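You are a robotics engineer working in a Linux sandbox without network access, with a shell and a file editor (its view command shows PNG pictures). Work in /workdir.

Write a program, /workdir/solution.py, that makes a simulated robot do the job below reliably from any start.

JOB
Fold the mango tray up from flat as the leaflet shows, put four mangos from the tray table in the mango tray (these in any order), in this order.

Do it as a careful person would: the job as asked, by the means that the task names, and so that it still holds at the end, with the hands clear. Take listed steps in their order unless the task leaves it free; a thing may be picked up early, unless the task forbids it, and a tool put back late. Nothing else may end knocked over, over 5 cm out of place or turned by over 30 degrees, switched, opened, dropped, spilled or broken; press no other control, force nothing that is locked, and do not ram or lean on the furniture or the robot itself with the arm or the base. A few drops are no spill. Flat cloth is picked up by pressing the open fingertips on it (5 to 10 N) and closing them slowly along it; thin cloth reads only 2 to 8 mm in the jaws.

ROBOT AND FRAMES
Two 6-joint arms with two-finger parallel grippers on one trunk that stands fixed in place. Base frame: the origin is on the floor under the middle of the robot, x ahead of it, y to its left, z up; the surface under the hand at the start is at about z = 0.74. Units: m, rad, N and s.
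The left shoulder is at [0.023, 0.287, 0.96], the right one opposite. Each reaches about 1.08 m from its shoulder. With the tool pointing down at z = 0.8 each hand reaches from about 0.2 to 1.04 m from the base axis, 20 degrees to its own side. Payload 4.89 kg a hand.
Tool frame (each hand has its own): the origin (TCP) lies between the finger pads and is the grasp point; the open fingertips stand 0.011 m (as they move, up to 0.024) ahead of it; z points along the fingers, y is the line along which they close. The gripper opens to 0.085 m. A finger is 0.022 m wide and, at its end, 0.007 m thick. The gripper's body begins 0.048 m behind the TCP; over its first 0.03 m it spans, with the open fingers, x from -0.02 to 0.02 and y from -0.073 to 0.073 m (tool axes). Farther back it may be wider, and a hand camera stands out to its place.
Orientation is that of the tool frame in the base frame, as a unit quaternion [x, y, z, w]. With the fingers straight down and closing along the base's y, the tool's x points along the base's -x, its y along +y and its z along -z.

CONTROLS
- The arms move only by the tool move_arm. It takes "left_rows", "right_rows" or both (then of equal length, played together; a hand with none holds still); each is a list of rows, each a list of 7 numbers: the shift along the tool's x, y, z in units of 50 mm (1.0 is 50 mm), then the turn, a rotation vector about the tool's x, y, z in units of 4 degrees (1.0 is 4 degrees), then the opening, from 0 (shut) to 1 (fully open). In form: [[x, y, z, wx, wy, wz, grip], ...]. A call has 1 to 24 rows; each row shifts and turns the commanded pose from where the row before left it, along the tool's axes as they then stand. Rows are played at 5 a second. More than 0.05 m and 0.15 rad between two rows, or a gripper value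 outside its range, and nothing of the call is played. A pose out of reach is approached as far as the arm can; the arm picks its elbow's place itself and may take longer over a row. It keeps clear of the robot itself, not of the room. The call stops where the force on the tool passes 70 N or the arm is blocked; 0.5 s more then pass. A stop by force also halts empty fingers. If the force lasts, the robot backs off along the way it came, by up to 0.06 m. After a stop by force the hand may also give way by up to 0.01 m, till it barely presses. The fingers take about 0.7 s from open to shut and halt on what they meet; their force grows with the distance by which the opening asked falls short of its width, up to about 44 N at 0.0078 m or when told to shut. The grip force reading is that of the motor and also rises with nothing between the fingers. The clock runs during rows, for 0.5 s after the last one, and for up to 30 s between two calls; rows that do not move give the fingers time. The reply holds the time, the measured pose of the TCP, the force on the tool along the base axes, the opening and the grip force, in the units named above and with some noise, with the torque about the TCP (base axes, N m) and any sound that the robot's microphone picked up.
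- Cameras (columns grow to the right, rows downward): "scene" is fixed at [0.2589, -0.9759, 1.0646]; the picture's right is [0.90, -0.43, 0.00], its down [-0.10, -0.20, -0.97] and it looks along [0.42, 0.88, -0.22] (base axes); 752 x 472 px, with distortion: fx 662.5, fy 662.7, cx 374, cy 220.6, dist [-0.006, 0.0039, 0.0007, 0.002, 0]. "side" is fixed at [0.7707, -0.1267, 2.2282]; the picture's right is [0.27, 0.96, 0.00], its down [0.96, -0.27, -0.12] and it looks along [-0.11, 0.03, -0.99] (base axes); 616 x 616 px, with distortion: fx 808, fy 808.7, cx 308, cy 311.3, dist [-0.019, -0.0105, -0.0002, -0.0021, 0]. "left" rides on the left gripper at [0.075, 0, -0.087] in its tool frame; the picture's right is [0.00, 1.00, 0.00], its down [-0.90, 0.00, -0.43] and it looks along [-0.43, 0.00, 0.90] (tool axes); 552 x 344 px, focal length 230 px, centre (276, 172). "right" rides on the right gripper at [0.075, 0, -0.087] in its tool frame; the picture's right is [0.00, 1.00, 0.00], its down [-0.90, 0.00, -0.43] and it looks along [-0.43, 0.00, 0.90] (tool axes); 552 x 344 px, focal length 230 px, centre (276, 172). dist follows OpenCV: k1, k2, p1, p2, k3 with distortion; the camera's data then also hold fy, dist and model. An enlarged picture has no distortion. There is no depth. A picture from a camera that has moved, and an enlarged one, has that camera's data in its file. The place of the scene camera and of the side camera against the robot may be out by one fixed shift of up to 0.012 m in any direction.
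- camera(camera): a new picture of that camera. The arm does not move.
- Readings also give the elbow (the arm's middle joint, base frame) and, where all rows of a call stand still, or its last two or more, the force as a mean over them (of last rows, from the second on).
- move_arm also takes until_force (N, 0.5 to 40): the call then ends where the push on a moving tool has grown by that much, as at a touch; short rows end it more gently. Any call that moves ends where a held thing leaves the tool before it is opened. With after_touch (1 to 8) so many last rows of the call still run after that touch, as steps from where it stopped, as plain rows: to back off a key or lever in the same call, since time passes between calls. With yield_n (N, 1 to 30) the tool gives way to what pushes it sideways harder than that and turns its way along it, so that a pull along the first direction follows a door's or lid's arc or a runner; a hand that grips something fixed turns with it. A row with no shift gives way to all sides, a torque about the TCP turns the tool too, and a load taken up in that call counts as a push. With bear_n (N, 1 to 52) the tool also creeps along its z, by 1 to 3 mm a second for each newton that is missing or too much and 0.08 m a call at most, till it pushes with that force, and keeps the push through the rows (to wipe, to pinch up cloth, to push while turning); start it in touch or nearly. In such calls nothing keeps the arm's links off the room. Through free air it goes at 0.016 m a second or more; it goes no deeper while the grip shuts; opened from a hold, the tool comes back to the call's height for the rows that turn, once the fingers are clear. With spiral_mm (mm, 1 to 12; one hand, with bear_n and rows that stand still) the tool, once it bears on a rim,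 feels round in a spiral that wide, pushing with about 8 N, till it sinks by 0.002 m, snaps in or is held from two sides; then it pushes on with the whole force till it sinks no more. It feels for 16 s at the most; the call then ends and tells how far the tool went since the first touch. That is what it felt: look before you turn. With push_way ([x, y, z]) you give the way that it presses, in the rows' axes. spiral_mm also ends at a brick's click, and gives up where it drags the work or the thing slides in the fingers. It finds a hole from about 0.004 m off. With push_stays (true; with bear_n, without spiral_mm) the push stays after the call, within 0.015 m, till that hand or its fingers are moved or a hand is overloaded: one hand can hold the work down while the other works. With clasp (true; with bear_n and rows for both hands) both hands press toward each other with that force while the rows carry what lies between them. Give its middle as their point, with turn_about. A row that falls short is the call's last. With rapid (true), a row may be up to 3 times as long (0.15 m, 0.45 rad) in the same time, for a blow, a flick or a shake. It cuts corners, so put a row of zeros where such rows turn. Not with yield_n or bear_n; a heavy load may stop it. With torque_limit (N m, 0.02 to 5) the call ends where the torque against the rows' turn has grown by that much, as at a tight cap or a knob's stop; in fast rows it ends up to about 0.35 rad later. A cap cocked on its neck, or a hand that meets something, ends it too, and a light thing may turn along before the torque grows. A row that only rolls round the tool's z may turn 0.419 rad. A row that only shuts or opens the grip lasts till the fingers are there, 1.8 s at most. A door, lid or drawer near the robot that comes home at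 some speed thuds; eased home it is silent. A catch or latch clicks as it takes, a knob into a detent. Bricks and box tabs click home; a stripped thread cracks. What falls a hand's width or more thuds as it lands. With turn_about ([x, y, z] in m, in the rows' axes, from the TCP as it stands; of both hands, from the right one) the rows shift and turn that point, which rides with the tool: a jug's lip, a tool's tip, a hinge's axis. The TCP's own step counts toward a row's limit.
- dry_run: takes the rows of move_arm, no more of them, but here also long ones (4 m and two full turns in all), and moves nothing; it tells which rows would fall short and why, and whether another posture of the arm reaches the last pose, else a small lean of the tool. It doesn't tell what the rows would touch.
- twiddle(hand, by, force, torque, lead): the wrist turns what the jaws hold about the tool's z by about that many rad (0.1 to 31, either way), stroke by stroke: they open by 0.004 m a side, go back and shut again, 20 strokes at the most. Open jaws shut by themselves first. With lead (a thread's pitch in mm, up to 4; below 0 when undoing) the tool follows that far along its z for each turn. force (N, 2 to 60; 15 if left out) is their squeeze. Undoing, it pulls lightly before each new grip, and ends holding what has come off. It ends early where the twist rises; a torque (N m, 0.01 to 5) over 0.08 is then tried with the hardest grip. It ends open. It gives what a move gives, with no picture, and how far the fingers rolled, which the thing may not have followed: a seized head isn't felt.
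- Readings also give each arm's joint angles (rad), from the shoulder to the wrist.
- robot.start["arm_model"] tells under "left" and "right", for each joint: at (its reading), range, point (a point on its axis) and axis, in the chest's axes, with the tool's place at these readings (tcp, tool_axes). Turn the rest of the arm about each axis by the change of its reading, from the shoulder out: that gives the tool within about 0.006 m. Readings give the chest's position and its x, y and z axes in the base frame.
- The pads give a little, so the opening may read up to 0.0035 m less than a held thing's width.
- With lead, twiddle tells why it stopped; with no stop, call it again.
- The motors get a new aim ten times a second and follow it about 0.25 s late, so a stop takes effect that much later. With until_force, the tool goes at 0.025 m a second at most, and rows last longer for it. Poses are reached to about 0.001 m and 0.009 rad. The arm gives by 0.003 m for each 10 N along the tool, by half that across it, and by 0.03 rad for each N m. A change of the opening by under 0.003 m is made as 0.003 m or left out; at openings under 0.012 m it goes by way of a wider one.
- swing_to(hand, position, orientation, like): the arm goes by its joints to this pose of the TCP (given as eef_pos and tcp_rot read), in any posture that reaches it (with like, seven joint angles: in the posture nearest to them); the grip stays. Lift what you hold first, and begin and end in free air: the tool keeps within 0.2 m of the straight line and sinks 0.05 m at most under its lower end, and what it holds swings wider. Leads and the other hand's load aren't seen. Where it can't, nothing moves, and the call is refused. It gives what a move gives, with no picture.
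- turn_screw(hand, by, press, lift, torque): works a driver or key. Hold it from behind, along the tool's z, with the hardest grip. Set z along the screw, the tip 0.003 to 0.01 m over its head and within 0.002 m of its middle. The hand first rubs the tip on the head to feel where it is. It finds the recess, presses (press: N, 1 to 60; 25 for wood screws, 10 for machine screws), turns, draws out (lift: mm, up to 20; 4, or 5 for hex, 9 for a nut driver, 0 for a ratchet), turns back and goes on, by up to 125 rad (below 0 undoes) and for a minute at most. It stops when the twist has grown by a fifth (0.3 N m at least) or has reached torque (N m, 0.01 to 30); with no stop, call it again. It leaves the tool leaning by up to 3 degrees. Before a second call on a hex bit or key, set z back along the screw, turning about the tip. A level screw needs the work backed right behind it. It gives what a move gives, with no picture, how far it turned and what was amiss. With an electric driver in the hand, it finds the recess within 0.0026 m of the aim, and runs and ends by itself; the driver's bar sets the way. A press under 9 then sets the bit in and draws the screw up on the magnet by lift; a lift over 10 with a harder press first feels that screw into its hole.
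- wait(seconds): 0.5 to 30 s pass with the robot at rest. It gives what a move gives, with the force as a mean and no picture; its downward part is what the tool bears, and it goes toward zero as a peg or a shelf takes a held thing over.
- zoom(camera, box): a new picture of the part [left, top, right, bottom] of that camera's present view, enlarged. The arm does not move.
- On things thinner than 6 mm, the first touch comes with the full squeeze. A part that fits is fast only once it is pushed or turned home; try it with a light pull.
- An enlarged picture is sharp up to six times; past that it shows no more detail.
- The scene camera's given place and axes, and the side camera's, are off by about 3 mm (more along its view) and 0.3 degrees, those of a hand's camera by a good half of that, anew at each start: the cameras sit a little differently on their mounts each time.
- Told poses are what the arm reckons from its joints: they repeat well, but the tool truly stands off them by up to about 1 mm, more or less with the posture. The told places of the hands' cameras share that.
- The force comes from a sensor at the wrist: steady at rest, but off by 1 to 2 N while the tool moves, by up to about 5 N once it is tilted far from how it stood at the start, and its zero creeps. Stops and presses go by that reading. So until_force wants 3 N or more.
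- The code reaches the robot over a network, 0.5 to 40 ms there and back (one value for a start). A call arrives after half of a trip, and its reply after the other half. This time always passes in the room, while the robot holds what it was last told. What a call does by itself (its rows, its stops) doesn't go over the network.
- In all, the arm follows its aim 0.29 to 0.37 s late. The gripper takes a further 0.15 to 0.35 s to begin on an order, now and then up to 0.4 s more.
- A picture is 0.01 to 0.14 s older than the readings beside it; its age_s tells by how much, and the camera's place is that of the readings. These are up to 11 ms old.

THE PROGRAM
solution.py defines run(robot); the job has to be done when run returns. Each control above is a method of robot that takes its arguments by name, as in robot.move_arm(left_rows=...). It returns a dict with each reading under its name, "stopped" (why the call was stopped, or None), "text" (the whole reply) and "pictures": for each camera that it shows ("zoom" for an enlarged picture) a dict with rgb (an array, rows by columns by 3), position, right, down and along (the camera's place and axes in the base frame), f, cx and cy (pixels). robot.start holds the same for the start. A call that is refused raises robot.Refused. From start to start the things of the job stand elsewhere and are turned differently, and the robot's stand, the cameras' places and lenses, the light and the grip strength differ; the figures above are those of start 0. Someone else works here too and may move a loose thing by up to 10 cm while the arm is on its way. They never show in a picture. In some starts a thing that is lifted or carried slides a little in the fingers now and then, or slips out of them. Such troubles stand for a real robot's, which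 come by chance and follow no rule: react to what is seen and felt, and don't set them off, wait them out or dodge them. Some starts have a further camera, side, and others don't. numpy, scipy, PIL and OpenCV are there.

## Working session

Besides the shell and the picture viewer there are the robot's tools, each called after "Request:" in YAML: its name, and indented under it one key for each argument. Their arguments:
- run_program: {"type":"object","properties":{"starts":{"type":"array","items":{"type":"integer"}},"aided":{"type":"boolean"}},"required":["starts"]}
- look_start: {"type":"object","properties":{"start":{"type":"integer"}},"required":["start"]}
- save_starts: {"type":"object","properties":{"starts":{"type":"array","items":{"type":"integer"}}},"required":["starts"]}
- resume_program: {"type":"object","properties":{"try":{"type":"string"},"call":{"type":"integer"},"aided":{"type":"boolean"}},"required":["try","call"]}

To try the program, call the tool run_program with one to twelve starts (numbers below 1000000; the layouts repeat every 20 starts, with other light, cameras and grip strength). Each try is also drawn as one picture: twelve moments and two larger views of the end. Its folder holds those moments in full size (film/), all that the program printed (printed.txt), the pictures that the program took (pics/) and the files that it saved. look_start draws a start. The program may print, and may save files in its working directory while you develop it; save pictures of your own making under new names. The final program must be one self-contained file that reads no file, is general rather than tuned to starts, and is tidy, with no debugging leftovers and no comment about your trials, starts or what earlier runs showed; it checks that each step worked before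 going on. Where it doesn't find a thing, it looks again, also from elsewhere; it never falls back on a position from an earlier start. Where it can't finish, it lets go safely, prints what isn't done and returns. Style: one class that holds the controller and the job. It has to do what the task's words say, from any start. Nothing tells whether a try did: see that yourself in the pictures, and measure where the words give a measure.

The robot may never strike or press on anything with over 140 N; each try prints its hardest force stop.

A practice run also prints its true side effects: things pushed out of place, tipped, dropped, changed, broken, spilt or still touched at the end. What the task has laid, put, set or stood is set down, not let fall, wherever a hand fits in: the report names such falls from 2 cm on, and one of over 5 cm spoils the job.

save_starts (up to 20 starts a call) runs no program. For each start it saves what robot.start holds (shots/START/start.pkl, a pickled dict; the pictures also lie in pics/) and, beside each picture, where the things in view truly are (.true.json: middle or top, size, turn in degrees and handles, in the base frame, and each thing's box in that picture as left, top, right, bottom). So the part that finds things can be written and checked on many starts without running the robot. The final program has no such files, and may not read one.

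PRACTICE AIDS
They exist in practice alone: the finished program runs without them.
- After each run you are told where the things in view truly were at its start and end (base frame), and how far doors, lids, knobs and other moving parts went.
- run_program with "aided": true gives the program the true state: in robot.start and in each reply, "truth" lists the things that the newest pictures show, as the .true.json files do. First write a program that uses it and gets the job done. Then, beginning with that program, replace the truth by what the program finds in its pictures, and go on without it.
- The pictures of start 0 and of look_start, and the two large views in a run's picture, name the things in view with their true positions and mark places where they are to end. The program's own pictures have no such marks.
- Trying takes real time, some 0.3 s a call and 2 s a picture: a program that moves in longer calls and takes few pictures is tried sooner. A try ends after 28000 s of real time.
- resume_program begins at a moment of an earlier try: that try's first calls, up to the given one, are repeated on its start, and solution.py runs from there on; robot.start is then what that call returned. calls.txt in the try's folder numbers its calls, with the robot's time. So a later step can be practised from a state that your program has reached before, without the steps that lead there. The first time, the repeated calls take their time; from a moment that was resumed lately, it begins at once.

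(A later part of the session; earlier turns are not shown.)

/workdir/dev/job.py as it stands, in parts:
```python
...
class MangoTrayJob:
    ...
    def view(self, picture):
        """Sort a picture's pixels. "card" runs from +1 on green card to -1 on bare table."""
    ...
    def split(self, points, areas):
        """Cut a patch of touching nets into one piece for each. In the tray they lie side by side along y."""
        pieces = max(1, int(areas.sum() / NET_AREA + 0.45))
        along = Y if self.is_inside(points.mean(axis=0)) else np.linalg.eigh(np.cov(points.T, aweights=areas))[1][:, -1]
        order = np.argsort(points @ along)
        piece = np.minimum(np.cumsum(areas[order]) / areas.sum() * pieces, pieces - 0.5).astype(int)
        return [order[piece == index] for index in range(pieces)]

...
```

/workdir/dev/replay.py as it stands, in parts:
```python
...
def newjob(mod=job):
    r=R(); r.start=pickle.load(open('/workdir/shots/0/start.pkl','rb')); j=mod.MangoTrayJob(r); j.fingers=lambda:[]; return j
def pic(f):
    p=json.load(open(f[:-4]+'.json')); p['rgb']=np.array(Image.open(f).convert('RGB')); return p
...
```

```bash
cd /workdir; sed -n 520,1000p dev/job.py
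```

```text
        """Lower the open jaws round a mango, leaning away from whatever crowds it on one side."""
        room = {side: self.room_beside(mango, side) for side in HAND}
        tight = min(room, key=room.get)
        lean = -tight * SLANT if room[tight] < 0 < room[-tight] else 0.0
        if lean and not self.is_inside(mango["at"]):
            self.ease_wall_off(hand, mango, tight)
        gap, depth, guard = (0.068, 0.008, 10) if room[tight] < 0 else (0.08, 0.012, 6)
        position, tool, _ = self.pose(*mango["at"], MANGO_Z, lean, HELD_WIDTH, mango["heading"])
        clear, above, around = ((position + tool[:, 2] * ahead, tool, gap / FULL_GAP)
                                for ahead in (-0.09, -0.035, depth))
        if lean:
            self.move({hand: [clear]}, rest=4)
        self.move({hand: [above]}, guard=8 if room[tight] < 0 else None)
        if self.attempt({hand: [around]}, guard=guard) and self.tips(hand)[2] > MANGO_Z + 0.002:
            raise RuntimeError("a finger met something on its way round a mango")

    def pick(self, mango):
        """Grip a mango across its middle and lift it. Returns the hand and its heading."""
        hand = HAND[1 if mango["at"] @ self.polar(1, 90 - self.yaw) > 0 else -1]
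        for _ in range(4):
            over = self.pose(*mango["at"], 0.15, gap=FULL_GAP, roll=mango["heading"])
            self.travel({hand: self.detour(self.tips(hand)[:2], mango["at"], 0.25, gap=FULL_GAP) + [over]})
            self.look(hand)
            loose = [other for other in self.mangos() if not self.is_packed(other)]
            nearest = min(loose, key=lambda other: np.linalg.norm(other["at"] - mango["at"]), default=None)
            if nearest is None or np.linalg.norm(nearest["at"] - mango["at"]) > 0.16:
                raise RuntimeError("a mango is not where it was")
            settled = np.linalg.norm(nearest["at"] - mango["at"]) < 0.02 and nearest["seen"] > 0.75
            mango = nearest
            if settled:
                break
        else:
            raise RuntimeError("a mango cannot be seen whole")
        self.surround(hand, mango)
        for gap in (LOOSE_GAP, HOLD_GAP):
            self.grip(hand, gap)
        self.carrier = hand
        if not self.holds(hand):
            self.carrier = None
            self.grip(hand, FULL_GAP)
            raise RuntimeError("the jaws closed on nothing")
        self.move({hand: [self.shifted(hand, Z * rise) for rise in (0.01, CARRY - self.tips(hand)[2])]}, step=0.03)
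        return hand, mango["heading"]

    def holds(self, hand):
        return hand == self.carrier and self.readings[f"{hand}_gripper_force"] > 3

    def carry(self, hand, at, **options):
        grip, gap = self.aim[hand][2], self.gap(hand)
        path = self.detour(self.tips(hand)[:2], at, CARRY, gap=gap, roll=options.get("roll", 0))
        path.append(self.pose(*at, CARRY, gap=gap, **options))
        self.travel({hand: [(position, tool, grip) for position, tool, _ in path]})
        if not self.holds(hand):
            raise RuntimeError("a mango slipped out of the jaws")

    def set_down(self, hand, at, floor, lean=0.0, roll=0.0):
        """Lower the held mango till it bears on the floor, and let go."""
        grip, gap = self.aim[hand][2], self.gap(hand)
        x, y = at[0], at[1] - 0.008 * np.sin(np.radians(lean))
        above, below = (self.pose(x, y, floor + z, lean, gap, roll)[:2] + (grip,) for z in (0.085, 0.008))
        self.move({hand: [above]})
        self.attempt({hand: [below]}, guard=5)
        if self.holds(hand) and self.tips(hand)[2] > floor + 0.034:
            self.move({hand: [self.shifted(hand, Z * (CARRY - self.tips(hand)[2]))]})
            raise RuntimeError("a mango met something on its way down")
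        self.release(hand)

    def release(self, hand):
        """Open a little and draw the fingers out along their length."""
        self.grip(hand, LOOSE_GAP)
        self.carrier = None
        position, tool, grip = self.aim[hand]
        self.attempt({hand: [(position - tool[:, 2] * back, tool, grip) for back in (0.015, 0.03, 0.05, 0.11)]})

    def clearance(self, at, heading):
        """Room between a mango and all that the card and the fingers still have to sweep."""
        boxes = [(WALL_X + WALL_HEIGHT + 0.003, 0.219), (0.18, 0.03)]
        core = self.core(at, heading)
        if not self.is_rolled(1 if at[1] > 0 else -1):
            boxes += [(WALL_X, FLAP_TIP + 0.005), (0.016, FLAP_TIP + 0.036)]
        return min(np.linalg.norm(np.maximum(np.abs(core) - box, 0), axis=1).min() for box in boxes) - MANGO_RADIUS

    def free_spot(self, mango):
        """The nearest place for a mango where there is bare table all round."""
        steps = np.arange(-0.22, 0.221, 0.01)
        shifts = sorted(((x, y) for x in steps for y in steps), key=lambda shift: np.hypot(*shift))
        ring = np.array([self.polar(radius, angle) for radius in (0.03, 0.06) for angle in range(0, 360, 30)])
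        for at in mango["at"] + np.array(shifts):
            if self.clearance(at, mango["heading"]) < 0.025:
                continue
            spots = (self.core(at, mango["heading"])[:, None] + ring).reshape(-1, 2)
            points = self.origin + spots @ self.axes[:, :2].T
            bare = np.any([self.card_at(view, points) < -0.5 for view in self.views], axis=0)
            own = np.linalg.norm(spots[:, None] - self.core(mango["at"], mango["heading"]), axis=2).min(axis=1) < 0.045
            if np.mean(bare | own) > 0.93:
                return at
        raise RuntimeError("there is no free place for a mango that lies in the way")

    def make_room(self):
        """Set aside every mango that lies in the way of the folding."""
        for _ in range(2 * MANGOS):
            blockers = [mango for mango in self.mangos() if self.clearance(mango["at"], mango["heading"]) < 0.002]
            if not blockers:
                return
            spot = self.free_spot(blockers[0])
            hand, heading = self.pick(blockers[0])
            self.carry(hand, spot, roll=heading)
            self.set_down(hand, spot, 0.0, roll=heading)
            self.survey()
        raise RuntimeError("a mango stays in the way")

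    def gaps(self, packed):
        """The free stretches along the tray as rows of (low y, high y), from right to left."""
        cores = [self.core(mango["at"], mango["heading"])[:, 1] for mango in packed]
        spans = sorted((core.min() - MANGO_RADIUS, core.max() + MANGO_RADIUS) for core in cores)
        return np.reshape([-INSIDE_Y, *np.ravel(spans), INSIDE_Y], (-1, 2))

    @staticmethod
    def next_slot(gaps, end):
        """Where the next mango goes, as (y, lean): the ends first, leaning clear of the wall."""
        for near in (end, -end):
            if np.ptp(gaps[-1 if near > 0 else 0]) > SLOT:
                return near * (INSIDE_Y - 0.044), -near * SLANT
        low, high = max(gaps, key=np.ptp)
        if high - low > 0.115:
            return (high - 0.038 if end > 0 else low + 0.038), -end * 10.0
        return (low + high) / 2, 0.0

    def stand_aside(self, end):
        self.travel({HAND[end]: [(self.origin + np.array([-0.06, end * 0.33, 0.32]), DOWN, 0.0)]})

    def part_mangos(self, gaps):
        """Put the shut fingers between the packed mangos and roll these toward the ends."""
        index = 1 + np.argmax(np.ptp(gaps[1:-1], axis=1))
        middle = gaps[index].mean()
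        end = max(HAND, key=lambda end: self.slack(HAND[end], self.pose(0.0, middle, 0.03)))
        hand = HAND[end]
        self.stand_aside(-end)
        self.travel({hand: [self.pose(0.0, middle, CARRY)]})
        self.confirm_tray()
        self.move({hand: [self.pose(0.0, middle, 0.07)]})
        self.move({hand: [self.pose(0.0, middle, 0.022)]}, guard=8)
        for near, count in ((-1, index), (1, len(gaps) - 1 - index)):
            reach = INSIDE_Y - 2 * MANGO_RADIUS * count - FINGER_THICK - 0.001
            self.attempt({hand: [self.pose(0.0, near * reach, 0.022)]}, guard=8)
        self.move({hand: [self.pose(0.0, middle, z) for z in (0.03, CARRY)]}, step=0.02)

    def find_loose_mango(self):
        x, y = self.origin[:2]
        for place in (None, (x - 0.2, y, 0.35), (x + 0.1, y, 0.42), (x - 0.04, y, 0.5)):
            if place:
                self.overview(*place)
            loose = [mango for mango in self.mangos() if not self.is_packed(mango)]
            if loose:
                return loose
        raise RuntimeError("no further mango is to be seen")

    def pack_one(self, packed):
        filled = sum(np.sign(mango["at"][1]) for mango in packed)
        mango = min(self.find_loose_mango(),
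                    key=lambda mango: np.linalg.norm(mango["at"]) + 0.1 * filled * np.sign(mango["at"][1]))
        end = 1 if mango["at"] @ self.polar(1, 90 - self.yaw) > 0 else -1
        y, lean = self.next_slot(self.gaps(packed), end)
        self.stand_aside(-end)
        hand, _ = self.pick(mango)
        for _ in range(3):
            self.carry(hand, (0.0, y), lean=lean)
            origin, yaw = self.origin, self.yaw
            self.look()
            if not (self.fit_tray() or self.search_tray(0.15, 48)):
                self.origin, self.yaw = origin, yaw
                raise RuntimeError("the tray is not where it was")
            if np.linalg.norm(self.origin - origin) < 0.01:
                break
        self.set_down(hand, (0.0, y), CARD, lean)

    def put_back(self):
        """Set down on the table whatever mango is still held."""
        for end, hand in HAND.items():
            if self.holds(hand):
                self.move({hand: [self.shifted(hand, Z * (CARRY - self.tips(hand)[2]))]})
                self.carry(hand, (0.0, end * 0.26))
                self.look()
                spot = self.free_spot({"at": np.array([0.0, end * 0.26]), "heading": 0.0})
                self.carry(hand, spot)
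                self.set_down(hand, spot, 0.0)

    def recover(self, task, trouble):
        print(f"{task}: {trouble}.")
        for _ in range(TRIES):
            try:
                return self.put_back()
            except RuntimeError as error:
                print(f"Putting a mango back: {error}.")
        for hand in filter(self.holds, HAND.values()):
            self.attempt({hand: [self.shifted(hand, Z * (0.008 - self.tips(hand)[2]))]}, guard=5)
            self.release(hand)

    def pack(self):
        for _ in range(MANGOS + 2 * TRIES):
            self.survey(spread=0.125)
            inside = [mango for mango in self.mangos() if self.is_inside(mango["at"])]
            if len(inside) >= MANGOS:
                return
            packed = list(filter(self.is_packed, inside))
            try:
                gaps = self.gaps(packed)
                if np.ptp(gaps, axis=1).max() < SLOT:
                    self.part_mangos(gaps)
                else:
                    self.pack_one(packed)
            except RuntimeError as trouble:
                self.recover("Packing a mango", trouble)
            self.withdraw()
        raise RuntimeError("not all four mangos are in the tray")

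    # ------------------------------------------------------------------ folding

    def hold_floor(self, holder, spot, lean, force, worker, above, edge=False):
        """Bring both hands over the tray and pin its floor with one of them.

        The other waits at the tray point "above" (x, y, roll), or with edge stands there on the table.
        """
        x, y, roll = above
        self.travel({holder: [self.pose(*spot, HOVER, lean)], worker: [self.pose(x, y, HOVER, roll=roll)]})
        self.confirm_tray()
        if any(mango["seen"] > 0.75 and self.clearance(mango["at"], mango["heading"]) < -0.004
               for mango in self.mangos()):
            raise RuntimeError("a mango lies in the way")
        if not self.table_felt:
            self.feel_table(worker, x, y)
        paths = {holder: [self.pose(*spot, CARD + 0.006, lean)]}
        if edge:
            paths[worker] = [self.pose(x, y, 0.003, roll=roll)]
        self.move(paths, guard=8, rest=1)
        self.holder = holder
        self.tare(holder, worker)
        paths = {holder: [self.shifted(holder, -Z * (0.006 + 0.7 * force[2] / STIFFNESS))]}
        wanted = {holder: force}
        if edge:
            paths[worker], wanted[worker] = [self.shifted(worker, -Z * 0.004)], (None, None, 2.5)
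        self.move(paths, step=0.004)
        self.press(wanted, rounds=3)
        if self.force(holder)[2] < 0.6 * force[2]:
            raise RuntimeError("the floor is not held")

    def hold_lightly(self, end):
        self.hold_floor(HAND[-end], (0.0, -end * PIN_Y), -end * PIN_LEAN, (None, None, 25),
                        HAND[end], (0.0, end * 0.2, 0))

    def feel_table(self, hand, x, y):
        self.move({hand: [self.pose(x, y, 0.025)]}, guard=8)
        if not self.attempt({hand: [self.pose(x, y, -0.02)]}, step=0.003, guard=3):
            raise RuntimeError("the table was not felt")
        height = self.tips(hand)[2]
        if abs(height) > 0.002:
            self.origin = self.origin + Z * height
        self.table_felt = True
        if abs(height) > 0.002:
            raise RuntimeError("the table's height had to be corrected")

    def lift_edge(self, hand, outward, edge, length, push, angle):
        """Push a fingertip against a panel's edge and carry the edge up on an arc about its crease."""
        start = self.tips(hand) @ outward
        self.move({hand: [self.shifted(hand, outward * (edge + FINGER_HALF - 0.003 - start))]}, step=0.003)
        goal = np.where(outward != 0, outward * push, np.nan)
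        goal[2] = 2.5
        self.press({hand: goal})
        offset = self.tips(hand) @ outward - FINGER_HALF - edge
        if offset < -0.008 or self.force(hand) @ outward < 0.6 * push:
            raise RuntimeError("the finger missed the card's edge")
        self.origin = self.origin + self.axes @ outward * offset
        radius = length - (self.measured(hand)[0] - self.aim[hand][0]) @ self.axes @ outward
        arc = [self.polar(radius, part) for part in np.arange(4, angle + 1, 4)]
        release = [self.polar(length + extra, angle) for extra in (0.006, 0.025)]
        arc, release = ([self.shifted(hand, outward * (out - radius) + Z * up) for out, up in points]
                        for points in (arc, release))
        self.move({hand: arc + release})

    def raise_wall(self, side, stage):
        """Lift a long wall, then fold it nearly flat onto the floor so that it springs back upright."""
        edge = WALL_X + WALL_HEIGHT
        end = max(HAND, key=lambda end: self.slack(HAND[end], self.pose(side * edge, 0, 0)))
        worker, holder = HAND[end], HAND[-end]
        self.hold_floor(holder, (-side * 0.035, -end * 0.025), -end * 30, (-side * 8, None, 38),
                        worker, (side * (edge + 0.019), -end * 0.015, 0), edge=stage == 0)
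        if stage == 0:
            self.lift_edge(worker, X * side, edge, WALL_HEIGHT, 22, 76)

        def finger(x, z):
            return self.pose(side * x, end * 0.06, z)

        def pusher(angle):
            out, up = self.polar(0.057, angle)
            return finger(WALL_X + FINGER_HALF + out, CARD / 2 + up)

        self.move({worker: [finger(0.158, 0.07), finger(0.158, 0.014)]})
        self.move({worker: [finger(0.138, 0.026), finger(0.11, 0.05), *map(pusher, range(80, 171, 10))]}, step=0.012)
        for angle in range(174, 187, 4):
            x, _, z = self.tips(worker)
            if np.degrees(np.arctan2(z - CARD, side * x - FINGER_HALF - WALL_X)) > 161.5 \
                    or np.linalg.norm(self.force(worker)) > 36:
                break
            self.move({worker: [pusher(angle)]})
        if np.linalg.norm(self.force(worker)) < 4:
            raise RuntimeError("the wall was not under the finger")
        self.move({worker: [*map(pusher, range(160, 69, -15)), finger(0.125, 0.06)]})

    def fold_ears(self, end, _stage):
        """Sweep both ears of an end round to the long walls, so that they spring back square."""
        worker = HAND[end]

        def finger(side, angle, z=0.033):
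            (out, inward), (back, aside) = self.polar(0.05, angle), self.polar(0.0125, angle - 90)
            return self.pose(side * (WALL_X - inward - aside), end * (EAR_Y + out + back), z)

        self.hold_lightly(end)
        for side in (-1, 1):
            self.move({worker: [finger(side, -70, HOVER), finger(side, -70, 0.07), finger(side, -70)]})
            sweep = [*range(-55, 171, 15), 178, 178, *range(160, 59, -20)]
            self.move({worker: [finger(side, angle) for angle in sweep] + [finger(side, 60, HOVER)]})
        if end == 1:
            self.square_walls(worker, end)

    def square_walls(self, hand, end):
        """Nudge the long walls upright, so that the ears' tops pass under the end walls."""
        for side in (1, -1):
            outside, beside, against = (self.pose(side * (x + FINGER_HALF), end * 0.09, z)
                                        for x, z in ((0.105, HOVER), (0.1, 0.055), (0.0745, 0.055)))
            self.move({hand: [outside, beside]})
            self.move({hand: [against, against, beside]}, step=0.007)
            self.move({hand: [outside]})

    def fork(self, end, y, z, lean, gap, tilt):
        """The pose that puts the inner fingertip at a place by an end wall.

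        The hand tilts away from the robot, or toward it where the arm is too short for that.
        """
        farthest = self.pose(-0.02, end * INSIDE_Y, 0.02, tilt=ROLL_PATH[-1][-1])
        x, tilt = (-0.02, tilt) if self.slack(HAND[end], farthest) > 0.01 else (0.0, -tilt)
        out, up = self.polar(gap / 2, -lean)
        return self.pose(x if gap else 0.0, end * (y + out), z + up, end * lean, gap, tilt=tilt)

    def fold_end(self, end, stage):
        """Raise an end flap, roll its inner wall over the ears and press the tabs home."""
        worker, holder = HAND[end], HAND[-end]
        self.end_in_work = end
        if min(self.shape["wall", side] for side in HAND) < 79:
            self.hold_lightly(end)
            self.square_walls(worker, end)
            self.withdraw()
            self.survey()
        self.hold_floor(holder, (0.0, -end * PIN_Y), -end * PIN_LEAN, (None, -end * 4, 36), worker,
                        (0.0, end * (FLAP_TIP + 0.018), -end * 90 if stage == 0 else 0), edge=stage == 0)
        if stage == 0:
            self.lift_edge(worker, Y * end, FLAP_TIP, END_PANELS[2][0] + 0.002, 15, 64)
        if not self.is_rolled(end):
            self.clicks[end] = 0
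            self.move({worker: [self.fork(end, 0.306, z, 0, 0, 0) for z in (0.085, 0.008)]})
            self.move({worker: [self.fork(end, *point) for point in RAISE_PATH + ROLL_PATH[:1]]}, step=0.012)
            self.lower_fork(worker, [self.fork(end, *point) for pair in zip(ROLL_PATH, ROLL_PATH[1:])
                                     for point in np.linspace(*pair, 4)[1:]])
        else:
            y, z, *stance = ROLL_PATH[-1]
            self.move({worker: [self.fork(end, y, 0.11, *stance)]})
            self.move({worker: [self.fork(end, y, z, *stance)]}, guard=10)
        self.lift(holder, HOVER)
        try:
            self.lock_end(worker, end)
        except RuntimeError:
            self.attempt({holder: [self.pose(0.0, -end * PIN_Y, CARD, -end * PIN_LEAN)]}, guard=8)
            raise

    def lower_fork(self, hand, path):
        """Run down a path with the card sliding through the jaws, which the robot may take for a loss."""
        for _ in range(TRIES):
            stopped = self.attempt({hand: path}, step=0.014)
            if not stopped:
                return
            if "left the tool" not in stopped:
                break
            nearest = np.argmin([np.linalg.norm(pose[0] - self.measured(hand)[0]) for pose in path])
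            path = path[min(nearest + 1, len(path) - 1):]
        raise RuntimeError(stopped)

    def lock_end(self, hand, end):
        """Pinch the end wall shut, which walks the tabs to their slots, and press its top with the palm."""
        loose = self.aim[hand] = (*self.measured(hand), self.aim[hand][2])
        for force in (28, 34, 38, 42, 42, 46, 46, 46):
            self.grip(hand, 0.0)
            if self.gap(hand) < 2.4 * CARD:
                raise RuntimeError("the end wall is not between the jaws")
            if self.gap(hand) > 0.0125:
                self.attempt({hand: [loose]}, rest=2)
                continue
            self.bear_down(hand, force)
            self.grip(hand, 0.013)
            self.bear_down(hand, force)
            if self.clicks[end] >= 2:
                self.origin = self.origin + self.axes @ Y * (self.tips(hand)[1] - end * END_MIDDLE)
                self.attempt({hand: [loose]}, rest=2)
                return
        self.attempt({hand: [loose]}, rest=2)
        raise RuntimeError("the tabs did not click home")

    def bear_down(self, hand, force):
        step = 0.0005
        for _ in range(8):
            self.attempt({hand: [self.shifted(hand, -Z * step)]})
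            missing = force - self.force(hand)[2]
            if missing < 3:
                return
            step = min(0.005, missing / STIFFNESS)

    def achieve(self, name, step, which, stages):
        """Repeat a folding step till the pictures show its last stage, after a clean run or twice in a row."""
        stage, last = 0, len(stages) - 1
        for _ in range(TRIES):
            try:
                self.make_room()
                step(which, stage)
                self.shape.update(stages[-1])
                trouble = None
            except RuntimeError as error:
                trouble = error
                self.recover(f"Folding the {name}", trouble)
            self.withdraw()
            before, stage = stage, self.survey(stages)
            if stage == last and (not trouble or before == last):
                return
        raise RuntimeError(f"the {name} could not be folded")

    def fold(self):
        for side, name in ((1, "back wall"), (-1, "front wall")):
            self.achieve(name, self.raise_wall, side,
                         [{("wall", side): wall, ("ear", side, 1): ear, ("ear", side, -1): ear}
                          for wall, ear in ((0, 0), (20, 0), (36, 0), (52, 0), (68, 0), (85, -38))])
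        for end in (-1, 1):
            self.achieve(f"{HAND[end]} ears", self.fold_ears, end,
                         [{("ear", 1, end): back, ("ear", -1, end): front}
                          for back, front in ((-38, -38), (-38, 86), (86, -38), (0, 86), (86, 0), (86, 86))])
        for end in HAND:
            self.achieve(f"{HAND[end]} end wall", self.fold_end, end,
                         [{("end", end): angles, ("wall", 1): 88, ("wall", -1): 88}
                          for angles in ((0, 0, 0), (0, 0, 28), (0, 0, 58), (20, 0, 28), (45, 0, 28), (47, 0, 50),
                                         (47, 10, 68), (47, 35, 68), (90, 90, 90))])

    def run(self):
        undone = "the tray is not folded and the mangos are not packed"
        try:
            self.views = [self.view(self.robot.start["pictures"][hand]) for hand in HAND.values()]
            self.search_tray(0.3, 48)
            self.survey()
            self.fold()
            undone = "the mangos are not all packed"
            self.pack()
            print("The tray is folded and holds four mangos.")
        except RuntimeError as trouble:
            self.recover(f"Giving up, {undone}", trouble)
        self.withdraw()


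def run(robot):
    MangoTrayJob(robot).run()
```

```bash
cd /workdir; sed -n 55,92p runs/060_start2089/calls.txt | cut -c1-200; cat dev/replay.py; ls dev
```

```text
55 89.0 s camera
56 91.5 s move_arm
57 91.5 s camera
58 91.5 s camera
59 95.7 s move_arm
60 95.7 s camera
61 98.5 s move_arm
62 98.5 s camera
63 98.6 s camera
64 102.5 s move_arm
65 102.5 s camera
66 104.9 s move_arm
67 105.0 s camera
68 105.0 s camera
69 108.2 s move_arm
70 108.2 s camera
71 108.3 s camera
72 112.6 s move_arm
73 114.1 s move_arm
74 115.0 s move_arm
75 115.8 s move_arm
76 116.7 s move_arm
77 118.3 s move_arm
78 123.8 s move_arm
79 124.8 s move_arm
80 126.7 s move_arm
81 132.2 s move_arm
82 133.2 s move_arm
83 134.5 s move_arm
84 135.9 s move_arm
85 137.8 s move_arm
86 137.8 s camera
87 137.8 s camera
88 141.0 s move_arm
89 141.0 s camera
90 141.0 s camera
91 145.4 s move_arm
92 146.9 s move_arm
"""Yield (dir, job, truth string, stage, context) for each SURVEY/confirm of logged aided runs, with views rebuilt."""
import sys,glob,re,json,pickle,numpy as np,importlib
from PIL import Image
sys.path.insert(0,'/workdir/dev'); import job
class R: Refused=ValueError
def newjob(mod=job):
    r=R(); r.start=pickle.load(open('/workdir/shots/0/start.pkl','rb')); j=mod.MangoTrayJob(r); j.fingers=lambda:[]; return j
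def pic(f):
    p=json.load(open(f[:-4]+'.json')); p['rgb']=np.array(Image.open(f).convert('RGB')); return p
def events(d):
    fs=[f for f in sorted(glob.glob(d+'/pics/*.png')) if re.search(r'_(left|right)\.png',f) and '/000_' not in f]
    i=0; cur=None; step=None; fits=[]
    for l in open(d+'/log.txt'):
        if l.startswith('  look'):
            n=2 if '()' in l else 1
            cur=fs[i:i+n]; i+=n; fits=[]
        m=re.match(r'\s+fit (\w+) misfit (\S+) origin \[\s*(\S+)\s+(\S+)\s+\S+\s*\] yaw (\S+)',l)
        if m: fits.append((float(m[2]),np.array([float(m[3]),float(m[4]),740])/1000,float(m[5])))
        m=re.match(r'(raise_wall|fold_ears|fold_end|pack_one|part_mangos) #\d+ t\d+ ?(-?\d)?',l)
        if m: step=(m[1],int(m[2]) if m[2] else 0)
        if l.startswith('SURVEY') or l.startswith('  confirm'):
            _,o,y=min(fits,key=lambda f:f[0])
            ms=[(np.array(list(map(float,a.split())))/1000,float(b)) for a,b in re.findall(r'm\[([^\]]*)\]@(-?\d+)',l)]
            yield dict(kind=l.split()[0],files=cur,origin=o,yaw=y,step=step,mangos=ms,line=l.strip(),angles={k:float(v) for k,v in re.findall(r'(\w+)=(-?\d+)',l)})
brief.sh
clear.py
cls.py
col.py
e1.py
e10.py
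e11.py
e12.py
e13.py
e2.py
e3.py
e4.py
e5.py
e6.py
e7.py
e8.py
e9.py
ends.sh
exp.sh
explib.py
job.py
job_v1.py
job_v2.py
job_v3.py
job_v4.py
job_v5.py
job_v6.py
last.sh
lib.py
mk.sh
off.py
ortho.py
ovl.py
reach.py
replay.py
sheet.py
sum.sh
t_all.py
t_moved.py
t_pack.py
t_reach.py
t_stage.py
t_way.py
walls.py
wrap.py
```

```bash
cd /workdir; cat dev/sheet.py; python - <<'E'
from PIL import Image
d='runs/060_start2089/pics/'
fs=['060_left','061_right','064_right','066_left','067_right','070_right']
W,H=552,344
im=Image.new('RGB',(W*3,H*2))
for i,f in enumerate(fs):
    im.paste(Image.open(d+f+'.png').convert('RGB'),((i%3)*W,(i//3)*H))
im.save('/tmp/a.png')
E
```

```text
import sys,glob
from PIL import Image, ImageDraw
# usage: sheet.py out cols width files...
out,cols,w=sys.argv[1],int(sys.argv[2]),int(sys.argv[3]); fs=sys.argv[4:]
ims=[Image.open(f).convert('RGB') for f in fs]
h=int(w*0.628)
W=Image.new('RGB',(w*cols,h*((len(ims)+cols-1)//cols)))
for i,(im,f) in enumerate(zip(ims,fs)):
    k=min(w/im.width,h/im.height); im=im.resize((int(im.width*k),int(im.height*k)),Image.LANCZOS)
    ImageDraw.Draw(im).text((3,3),f.split('/')[-1],fill=(255,0,255))
    W.paste(im,((i%cols)*w,(i//cols)*h))
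W.save(out)
```

View /tmp/a.png

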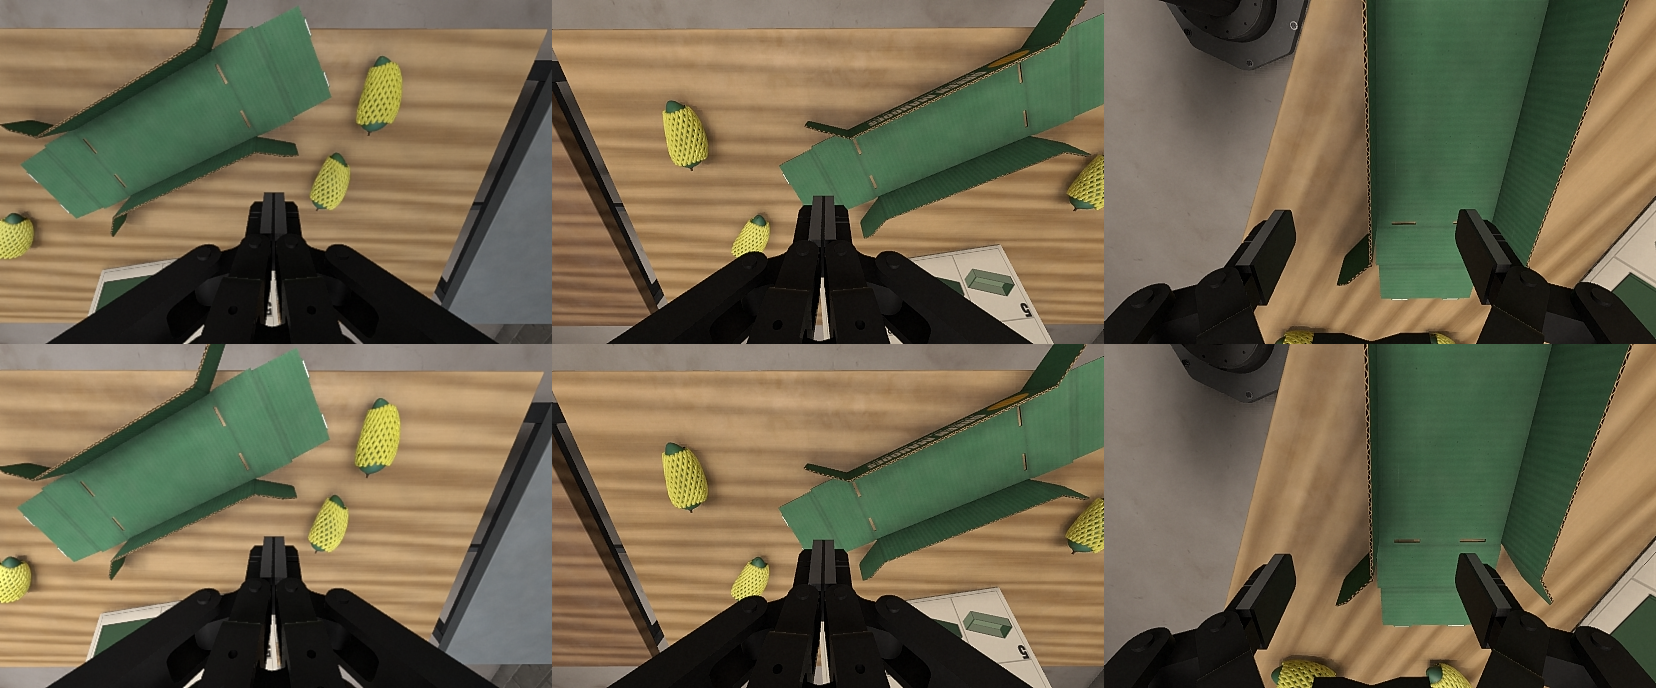

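```bash
cd /workdir; cat > dev/t_phantom.py <<'E'
import sys,glob,re,numpy as np,cv2
sys.path.insert(0,'dev')
from replay import *
def blobs(f):
    j=newjob(); j.origin=np.array([0.6,0,0.74]); j.yaw=0
    p=pic(f); v=j.view(p)
    rgb = cv2.GaussianBlur(p["rgb"].astype(np.float32) / 255, (0, 0), 0.8)
    hue, colour, light = cv2.split(cv2.cvtColor(rgb, cv2.COLOR_RGB2HSV))
    brown = (hue > 15) & (hue < 47) & (colour > 0.26) & (light > 0.2)
    wh=np.median(hue[brown]) if brown.sum()>500 else 33
    n,lab=cv2.connectedComponents(v['net'])
    out=[]
    for l in range(1,n):
        m=lab==l
        if m.sum()<60: continue
        px=np.argwhere(m)[:,::-1]
        rays = np.column_stack([(px - v["centre"]) / v["f"], np.ones(len(px))]) @ v["axes"]
        if rays[:,2].max()>-0.1: continue
        d=(0.766-v['eye'][2])/rays[:,2]
        a=((d/v['f'])**2/np.linalg.norm(rays,axis=1)).sum()/0.005
        out.append(dict(px=px.mean(0).round(),n=m.sum(),seen=a,hue=np.median(hue[m]),dh=np.median(hue[m])-wh,sat=np.median(colour[m]),val=np.median(light[m]),wh=wh,sd=np.std(light[m])/np.mean(light[m])))
    return out
if __name__=='__main__':
  for f in sys.argv[1:]:
    print(f)
    for b in blobs(f): print('   ',{k:(np.round(v,2).tolist()) for k,v in b.items()})
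E
python dev/t_phantom.py runs/060_start2089/pics/0{60_left,61_right,67_right,73_right,79_right,85_right}.png; grep -n camera runs/060_start2159/calls.txt | tr '\n' ' '; ls runs/060_start2159/pics/*.png | xargs -n1 basename | tr '\n' ' '
```

```text
runs/060_start2089/pics/060_left.png
    {'px': [380.0, 95.0], 'n': 2281, 'seen': 0.99, 'hue': 57.06999969482422, 'dh': 24.030000686645508, 'sat': 0.6100000143051147, 'val': 0.6700000166893005, 'wh': 33.040000915527344, 'sd': 0.10999999940395355}
    {'px': [331.0, 183.0], 'n': 1459, 'seen': 1.0, 'hue': 57.13999938964844, 'dh': 24.100000381469727, 'sat': 0.5400000214576721, 'val': 0.6600000262260437, 'wh': 33.040000915527344, 'sd': 0.12999999523162842}
    {'px': [15.0, 238.0], 'n': 1138, 'seen': 0.67, 'hue': 57.25, 'dh': 24.209999084472656, 'sat': 0.5299999713897705, 'val': 0.699999988079071, 'wh': 33.040000915527344, 'sd': 0.1599999964237213}
runs/060_start2089/pics/061_right.png
    {'px': [473.0, 52.0], 'n': 65, 'seen': 0.02, 'hue': 46.09000015258789, 'dh': 13.899999618530273, 'sat': 0.6700000166893005, 'val': 0.27000001072883606, 'wh': 32.189998626708984, 'sd': 0.33000001311302185}
    {'px': [373.0, 98.0], 'n': 1121, 'seen': 0.5, 'hue': 51.04999923706055, 'dh': 18.8700008392334, 'sat': 0.3499999940395355, 'val': 0.23999999463558197, 'wh': 32.189998626708984, 'sd': 0.3100000023841858}
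    {'px': [133.0, 137.0], 'n': 2082, 'seen': 1.02, 'hue': 54.529998779296875, 'dh': 22.34000015258789, 'sat': 0.5899999737739563, 'val': 0.699999988079071, 'wh': 32.189998626708984, 'sd': 0.1899999976158142}
    {'px': [275.0, 128.0], 'n': 180, 'seen': 0.1, 'hue': 90.75, 'dh': 58.56999969482422, 'sat': 0.44999998807907104, 'val': 0.1599999964237213, 'wh': 32.189998626708984, 'sd': 0.10000000149011612}
    {'px': [538.0, 184.0], 'n': 1230, 'seen': 0.57, 'hue': 53.11000061035156, 'dh': 20.93000030517578, 'sat': 0.6000000238418579, 'val': 0.5699999928474426, 'wh': 32.189998626708984, 'sd': 0.20999999344348907}
    {'px': [199.0, 239.0], 'n': 934, 'seen': 0.76, 'hue': 54.689998626708984, 'dh': 22.510000228881836, 'sat': 0.5400000214576721, 'val': 0.7900000214576721, 'wh': 32.189998626708984, 'sd': 0.1599999964237213}
runs/060_start2089/pics/067_right.png
    {'px': [470.0, 51.0], 'n': 104, 'seen': 0.03, 'hue': 44.5099983215332, 'dh': 12.319999694824219, 'sat': 0.699999988079071, 'val': 0.27000001072883606, 'wh': 32.189998626708984, 'sd': 0.3499999940395355}
    {'px': [410.0, 79.0], 'n': 457, 'seen': 0.18, 'hue': 50.04999923706055, 'dh': 17.8700008392334, 'sat': 0.3400000035762787, 'val': 0.25, 'wh': 32.189998626708984, 'sd': 0.30000001192092896}
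    {'px': [343.0, 110.0], 'n': 633, 'seen': 0.31, 'hue': 49.939998626708984, 'dh': 17.75, 'sat': 0.36000001430511475, 'val': 0.23999999463558197, 'wh': 32.189998626708984, 'sd': 0.3100000023841858}
    {'px': [132.0, 135.0], 'n': 2070, 'seen': 1.02, 'hue': 54.4900016784668, 'dh': 22.299999237060547, 'sat': 0.5899999737739563, 'val': 0.699999988079071, 'wh': 32.189998626708984, 'sd': 0.1899999976158142}
    {'px': [270.0, 126.0], 'n': 194, 'seen': 0.11, 'hue': 89.5, 'dh': 57.310001373291016, 'sat': 0.44999998807907104, 'val': 0.1599999964237213, 'wh': 32.189998626708984, 'sd': 0.12999999523162842}
    {'px': [537.0, 184.0], 'n': 1310, 'seen': 0.61, 'hue': 53.33000183105469, 'dh': 21.139999389648438, 'sat': 0.6000000238418579, 'val': 0.5699999928474426, 'wh': 32.189998626708984, 'sd': 0.20000000298023224}
    {'px': [198.0, 238.0], 'n': 988, 'seen': 0.82, 'hue': 54.790000915527344, 'dh': 22.600000381469727, 'sat': 0.5400000214576721, 'val': 0.7900000214576721, 'wh': 32.189998626708984, 'sd': 0.15000000596046448}
runs/060_start2089/pics/073_right.png
    {'px': [471.0, 50.0], 'n': 62, 'seen': 0.02, 'hue': 54.61000061035156, 'dh': 22.420000076293945, 'sat': 0.5600000023841858, 'val': 0.2199999988079071, 'wh': 32.18000030517578, 'sd': 0.41999998688697815}
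    {'px': [410.0, 79.0], 'n': 453, 'seen': 0.18, 'hue': 50.18000030517578, 'dh': 17.989999771118164, 'sat': 0.3400000035762787, 'val': 0.2800000011920929, 'wh': 32.18000030517578, 'sd': 0.30000001192092896}
    {'px': [360.0, 103.0], 'n': 173, 'seen': 0.08, 'hue': 48.86000061035156, 'dh': 16.68000030517578, 'sat': 0.3400000035762787, 'val': 0.28999999165534973, 'wh': 32.18000030517578, 'sd': 0.30000001192092896}
    {'px': [130.0, 136.0], 'n': 2094, 'seen': 1.01, 'hue': 54.560001373291016, 'dh': 22.3799991607666, 'sat': 0.5799999833106995, 'val': 0.7799999713897705, 'wh': 32.18000030517578, 'sd': 0.18000000715255737}
    {'px': [303.0, 125.0], 'n': 570, 'seen': 0.31, 'hue': 77.05999755859375, 'dh': 44.880001068115234, 'sat': 0.41999998688697815, 'val': 0.18000000715255737, 'wh': 32.18000030517578, 'sd': 0.3400000035762787}
    {'px': [537.0, 183.0], 'n': 1377, 'seen': 0.65, 'hue': 53.54999923706055, 'dh': 21.360000610351562, 'sat': 0.6000000238418579, 'val': 0.6299999952316284, 'wh': 32.18000030517578, 'sd': 0.20999999344348907}
    {'px': [197.0, 239.0], 'n': 953, 'seen': 0.77, 'hue': 55.33000183105469, 'dh': 23.149999618530273, 'sat': 0.5299999713897705, 'val': 0.8700000047683716, 'wh': 32.18000030517578, 'sd': 0.1599999964237213}
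runs/060_start2089/pics/079_right.png
    {'px': [468.0, 50.0], 'n': 145, 'seen': 0.04, 'hue': 42.18000030517578, 'dh': 10.0, 'sat': 0.7099999785423279, 'val': 0.3199999928474426, 'wh': 32.18000030517578, 'sd': 0.3400000035762787}
    {'px': [376.0, 93.0], 'n': 1093, 'seen': 0.47, 'hue': 50.4900016784668, 'dh': 18.309999465942383, 'sat': 0.3400000035762787, 'val': 0.25999999046325684, 'wh': 32.18000030517578, 'sd': 0.30000001192092896}
    {'px': [131.0, 134.0], 'n': 2117, 'seen': 1.03, 'hue': 54.4900016784668, 'dh': 22.309999465942383, 'sat': 0.5899999737739563, 'val': 0.7400000095367432, 'wh': 32.18000030517578, 'sd': 0.20000000298023224}
    {'px': [273.0, 126.0], 'n': 229, 'seen': 0.13, 'hue': 90.37000274658203, 'dh': 58.189998626708984, 'sat': 0.4399999976158142, 'val': 0.17000000178813934, 'wh': 32.18000030517578, 'sd': 0.12999999523162842}
    {'px': [538.0, 182.0], 'n': 1257, 'seen': 0.58, 'hue': 53.20000076293945, 'dh': 21.020000457763672, 'sat': 0.6000000238418579, 'val': 0.6100000143051147, 'wh': 32.18000030517578, 'sd': 0.1899999976158142}
    {'px': [198.0, 237.0], 'n': 999, 'seen': 0.83, 'hue': 54.939998626708984, 'dh': 22.760000228881836, 'sat': 0.5400000214576721, 'val': 0.8500000238418579, 'wh': 32.18000030517578, 'sd': 0.15000000596046448}
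runs/060_start2089/pics/085_right.png
    {'px': [410.0, 78.0], 'n': 454, 'seen': 0.18, 'hue': 50.41999816894531, 'dh': 18.219999313354492, 'sat': 0.3400000035762787, 'val': 0.23999999463558197, 'wh': 32.20000076293945, 'sd': 0.3100000023841858}
    {'px': [371.0, 97.0], 'n': 79, 'seen': 0.04, 'hue': 50.63999938964844, 'dh': 18.440000534057617, 'sat': 0.3199999928474426, 'val': 0.25999999046325684, 'wh': 32.20000076293945, 'sd': 0.2800000011920929}
    {'px': [345.0, 109.0], 'n': 235, 'seen': 0.11, 'hue': 48.09000015258789, 'dh': 15.880000114440918, 'sat': 0.3499999940395355, 'val': 0.25, 'wh': 32.20000076293945, 'sd': 0.2800000011920929}
    {'px': [131.0, 135.0], 'n': 2125, 'seen': 1.03, 'hue': 54.52000045776367, 'dh': 22.31999969482422, 'sat': 0.5899999737739563, 'val': 0.6800000071525574, 'wh': 32.20000076293945, 'sd': 0.20000000298023224}
    {'px': [312.0, 124.0], 'n': 163, 'seen': 0.09, 'hue': 77.3499984741211, 'dh': 45.150001525878906, 'sat': 0.4399999976158142, 'val': 0.17000000178813934, 'wh': 32.20000076293945, 'sd': 0.3199999928474426}
    {'px': [537.0, 182.0], 'n': 1368, 'seen': 0.65, 'hue': 53.68000030517578, 'dh': 21.479999542236328, 'sat': 0.6000000238418579, 'val': 0.5600000023841858, 'wh': 32.20000076293945, 'sd': 0.20000000298023224}
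    {'px': [198.0, 238.0], 'n': 978, 'seen': 0.8, 'hue': 54.79999923706055, 'dh': 22.600000381469727, 'sat': 0.5400000214576721, 'val': 0.7699999809265137, 'wh': 32.20000076293945, 'sd': 0.14000000059604645}
2:2 2.8 s camera 3:3 2.8 s camera 5:5 5.6 s camera 6:6 5.7 s camera 27:27 46.2 s camera 28:28 46.2 s camera 30:30 49.8 s camera 31:31 49.8 s camera 49:49 82.3 s camera 50:50 82.3 s camera 52:52 85.8 s camera 53:53 85.8 s camera 67:67 116.2 s camera 68:68 116.2 s camera 70:70 119.5 s camera 71:71 119.5 s camera 91:91 161.2 s camera 92:92 161.2 s camera 94:94 166.9 s camera 95:95 166.9 s camera 129:129 227.2 s camera 130:130 227.2 s camera 132:132 231.7 s camera 144:144 252.9 s camera 145:145 252.9 s camera 147:147 255.8 s camera 149:149 258.5 s camera 150:150 258.5 s camera 152:152 261.8 s camera 153:153 261.8 s camera 199:199 340.9 s camera 200:200 340.9 s camera 202:202 342.9 s camera 203:203 343.0 s camera 206:206 347.1 s camera 213:213 359.6 s camera 214:214 359.6 s camera 221:221 370.9 s camera 222:222 370.9 s camera 225:225 375.5 s camera 232:232 387.8 s camera 233:233 387.8 s camera 240:240 399.1 s camera 241:241 399.1 s camera 244:244 403.5 s camera 251:251 416.5 s camera 252:252 416.5 s camera 259:259 428.1 s camera 260:260 428.1 s camera 263:263 432.3 s camera 264:264 432.3 s camera 272:272 447.1 s camera 273:273 447.1 s camera 276:276 451.5 s camera 283:283 464.4 s camera 284:284 464.4 s camera 291:291 475.9 s camera 292:292 475.9 s camera 000_left.png 000_right.png 000_scene.png 000_side.png 002_left.png 003_right.png 006_left.png 007_right.png 034_left.png 035_right.png 038_left.png 039_right.png 062_left.png 063_right.png 066_left.png 067_right.png 085_left.png 086_right.png 088_left.png 089_right.png 114_left.png 115_right.png 117_left.png 118_right.png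 157_left.png 158_right.png 160_right.png 174_left.png 175_right.png 177_right.png 179_left.png 180_right.png 183_left.png 184_right.png 234_left.png 235_right.png 237_left.png 238_right.png 242_left.png 249_left.png 250_right.png 258_left.png 259_right.png 262_right.png 270_left.png 271_right.png 278_left.png 279_right.png 282_left.png 290_left.png 291_right.png 298_left.png 299_right.png 303_left.png 304_right.png 312_left.png 313_right.png 316_right.png 324_left.png 325_right.png 332_left.png 333_right.png 
```

```bash
cd /workdir; d=runs/060_start2159/pics; python dev/sheet.py /tmp/a.png 3 552 $d/157_left.png $d/158_right.png $d/160_right.png $d/174_left.png $d/175_right.png $d/177_right.png $d/179_left.png $d/180_right.png $d/184_right.png; python dev/t_phantom.py $d/15[78]_*.png $d/17[45]_*.png | sed -E 's/([0-9]\.[0-9]{2})[0-9]+/\1/g'; ls runs | wc -l; ls runs/*/pics/*_{left,right}.png | wc -l; nproc
```

```text
runs/060_start2159/pics/157_left.png
    {'px': [346.0, 56.0], 'n': 2621, 'seen': 1.0, 'hue': 53.56, 'dh': 21.39, 'sat': 0.62, 'val': 0.86, 'wh': 32.16, 'sd': 0.10}
    {'px': [92.0, 66.0], 'n': 756, 'seen': 0.25, 'hue': 46.81, 'dh': 14.64, 'sat': 0.40, 'val': 0.34, 'wh': 32.16, 'sd': 0.30}
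    {'px': [177.0, 98.0], 'n': 668, 'seen': 0.3, 'hue': 46.70, 'dh': 14.52, 'sat': 0.37, 'val': 0.31, 'wh': 32.16, 'sd': 0.31}
    {'px': [247.0, 126.0], 'n': 81, 'seen': 0.04, 'hue': 79.43, 'dh': 47.25, 'sat': 0.44, 'val': 0.20, 'wh': 32.16, 'sd': 0.21}
    {'px': [380.0, 170.0], 'n': 1709, 'seen': 1.04, 'hue': 53.38, 'dh': 21.20, 'sat': 0.58, 'val': 0.76, 'wh': 32.16, 'sd': 0.20}
    {'px': [15.0, 183.0], 'n': 1525, 'seen': 0.7, 'hue': 52.77, 'dh': 20.60, 'sat': 0.61, 'val': 0.64, 'wh': 32.16, 'sd': 0.18}
runs/060_start2159/pics/158_right.png
    {'px': [153.0, 90.0], 'n': 2456, 'seen': 1.01, 'hue': 58.49, 'dh': 23.78, 'sat': 0.55, 'val': 0.93, 'wh': 34.70, 'sd': 0.11}
    {'px': [228.0, 183.0], 'n': 1481, 'seen': 1.02, 'hue': 58.29, 'dh': 23.57, 'sat': 0.51, 'val': 0.95, 'wh': 34.70, 'sd': 0.09}
runs/060_start2159/pics/174_left.png
    {'px': [349.0, 55.0], 'n': 2644, 'seen': 0.99, 'hue': 56.31, 'dh': 24.12, 'sat': 0.61, 'val': 0.94, 'wh': 32.20, 'sd': 0.10}
    {'px': [117.0, 73.0], 'n': 1209, 'seen': 0.44, 'hue': 46.45, 'dh': 14.26, 'sat': 0.37, 'val': 0.40, 'wh': 32.20, 'sd': 0.30}
    {'px': [209.0, 108.0], 'n': 148, 'seen': 0.07, 'hue': 59.95, 'dh': 27.76, 'sat': 0.43, 'val': 0.27, 'wh': 32.20, 'sd': 0.33}
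    {'px': [249.0, 125.0], 'n': 83, 'seen': 0.05, 'hue': 77.04, 'dh': 44.84, 'sat': 0.44, 'val': 0.23, 'wh': 32.20, 'sd': 0.15}
    {'px': [382.0, 170.0], 'n': 1725, 'seen': 1.04, 'hue': 53.52, 'dh': 21.32, 'sat': 0.57, 'val': 0.87, 'wh': 32.20, 'sd': 0.20}
    {'px': [13.0, 193.0], 'n': 1282, 'seen': 0.62, 'hue': 52.47, 'dh': 20.27, 'sat': 0.61, 'val': 0.74, 'wh': 32.20, 'sd': 0.17}
runs/060_start2159/pics/175_right.png
    {'px': [156.0, 89.0], 'n': 2434, 'seen': 1.01, 'hue': 57.84, 'dh': 23.15, 'sat': 0.55, 'val': 0.91, 'wh': 34.68, 'sd': 0.11}
    {'px': [220.0, 195.0], 'n': 1394, 'seen': 1.0, 'hue': 57.90, 'dh': 23.20, 'sat': 0.52, 'val': 0.93, 'wh': 34.68, 'sd': 0.09}
111
3795
2
```

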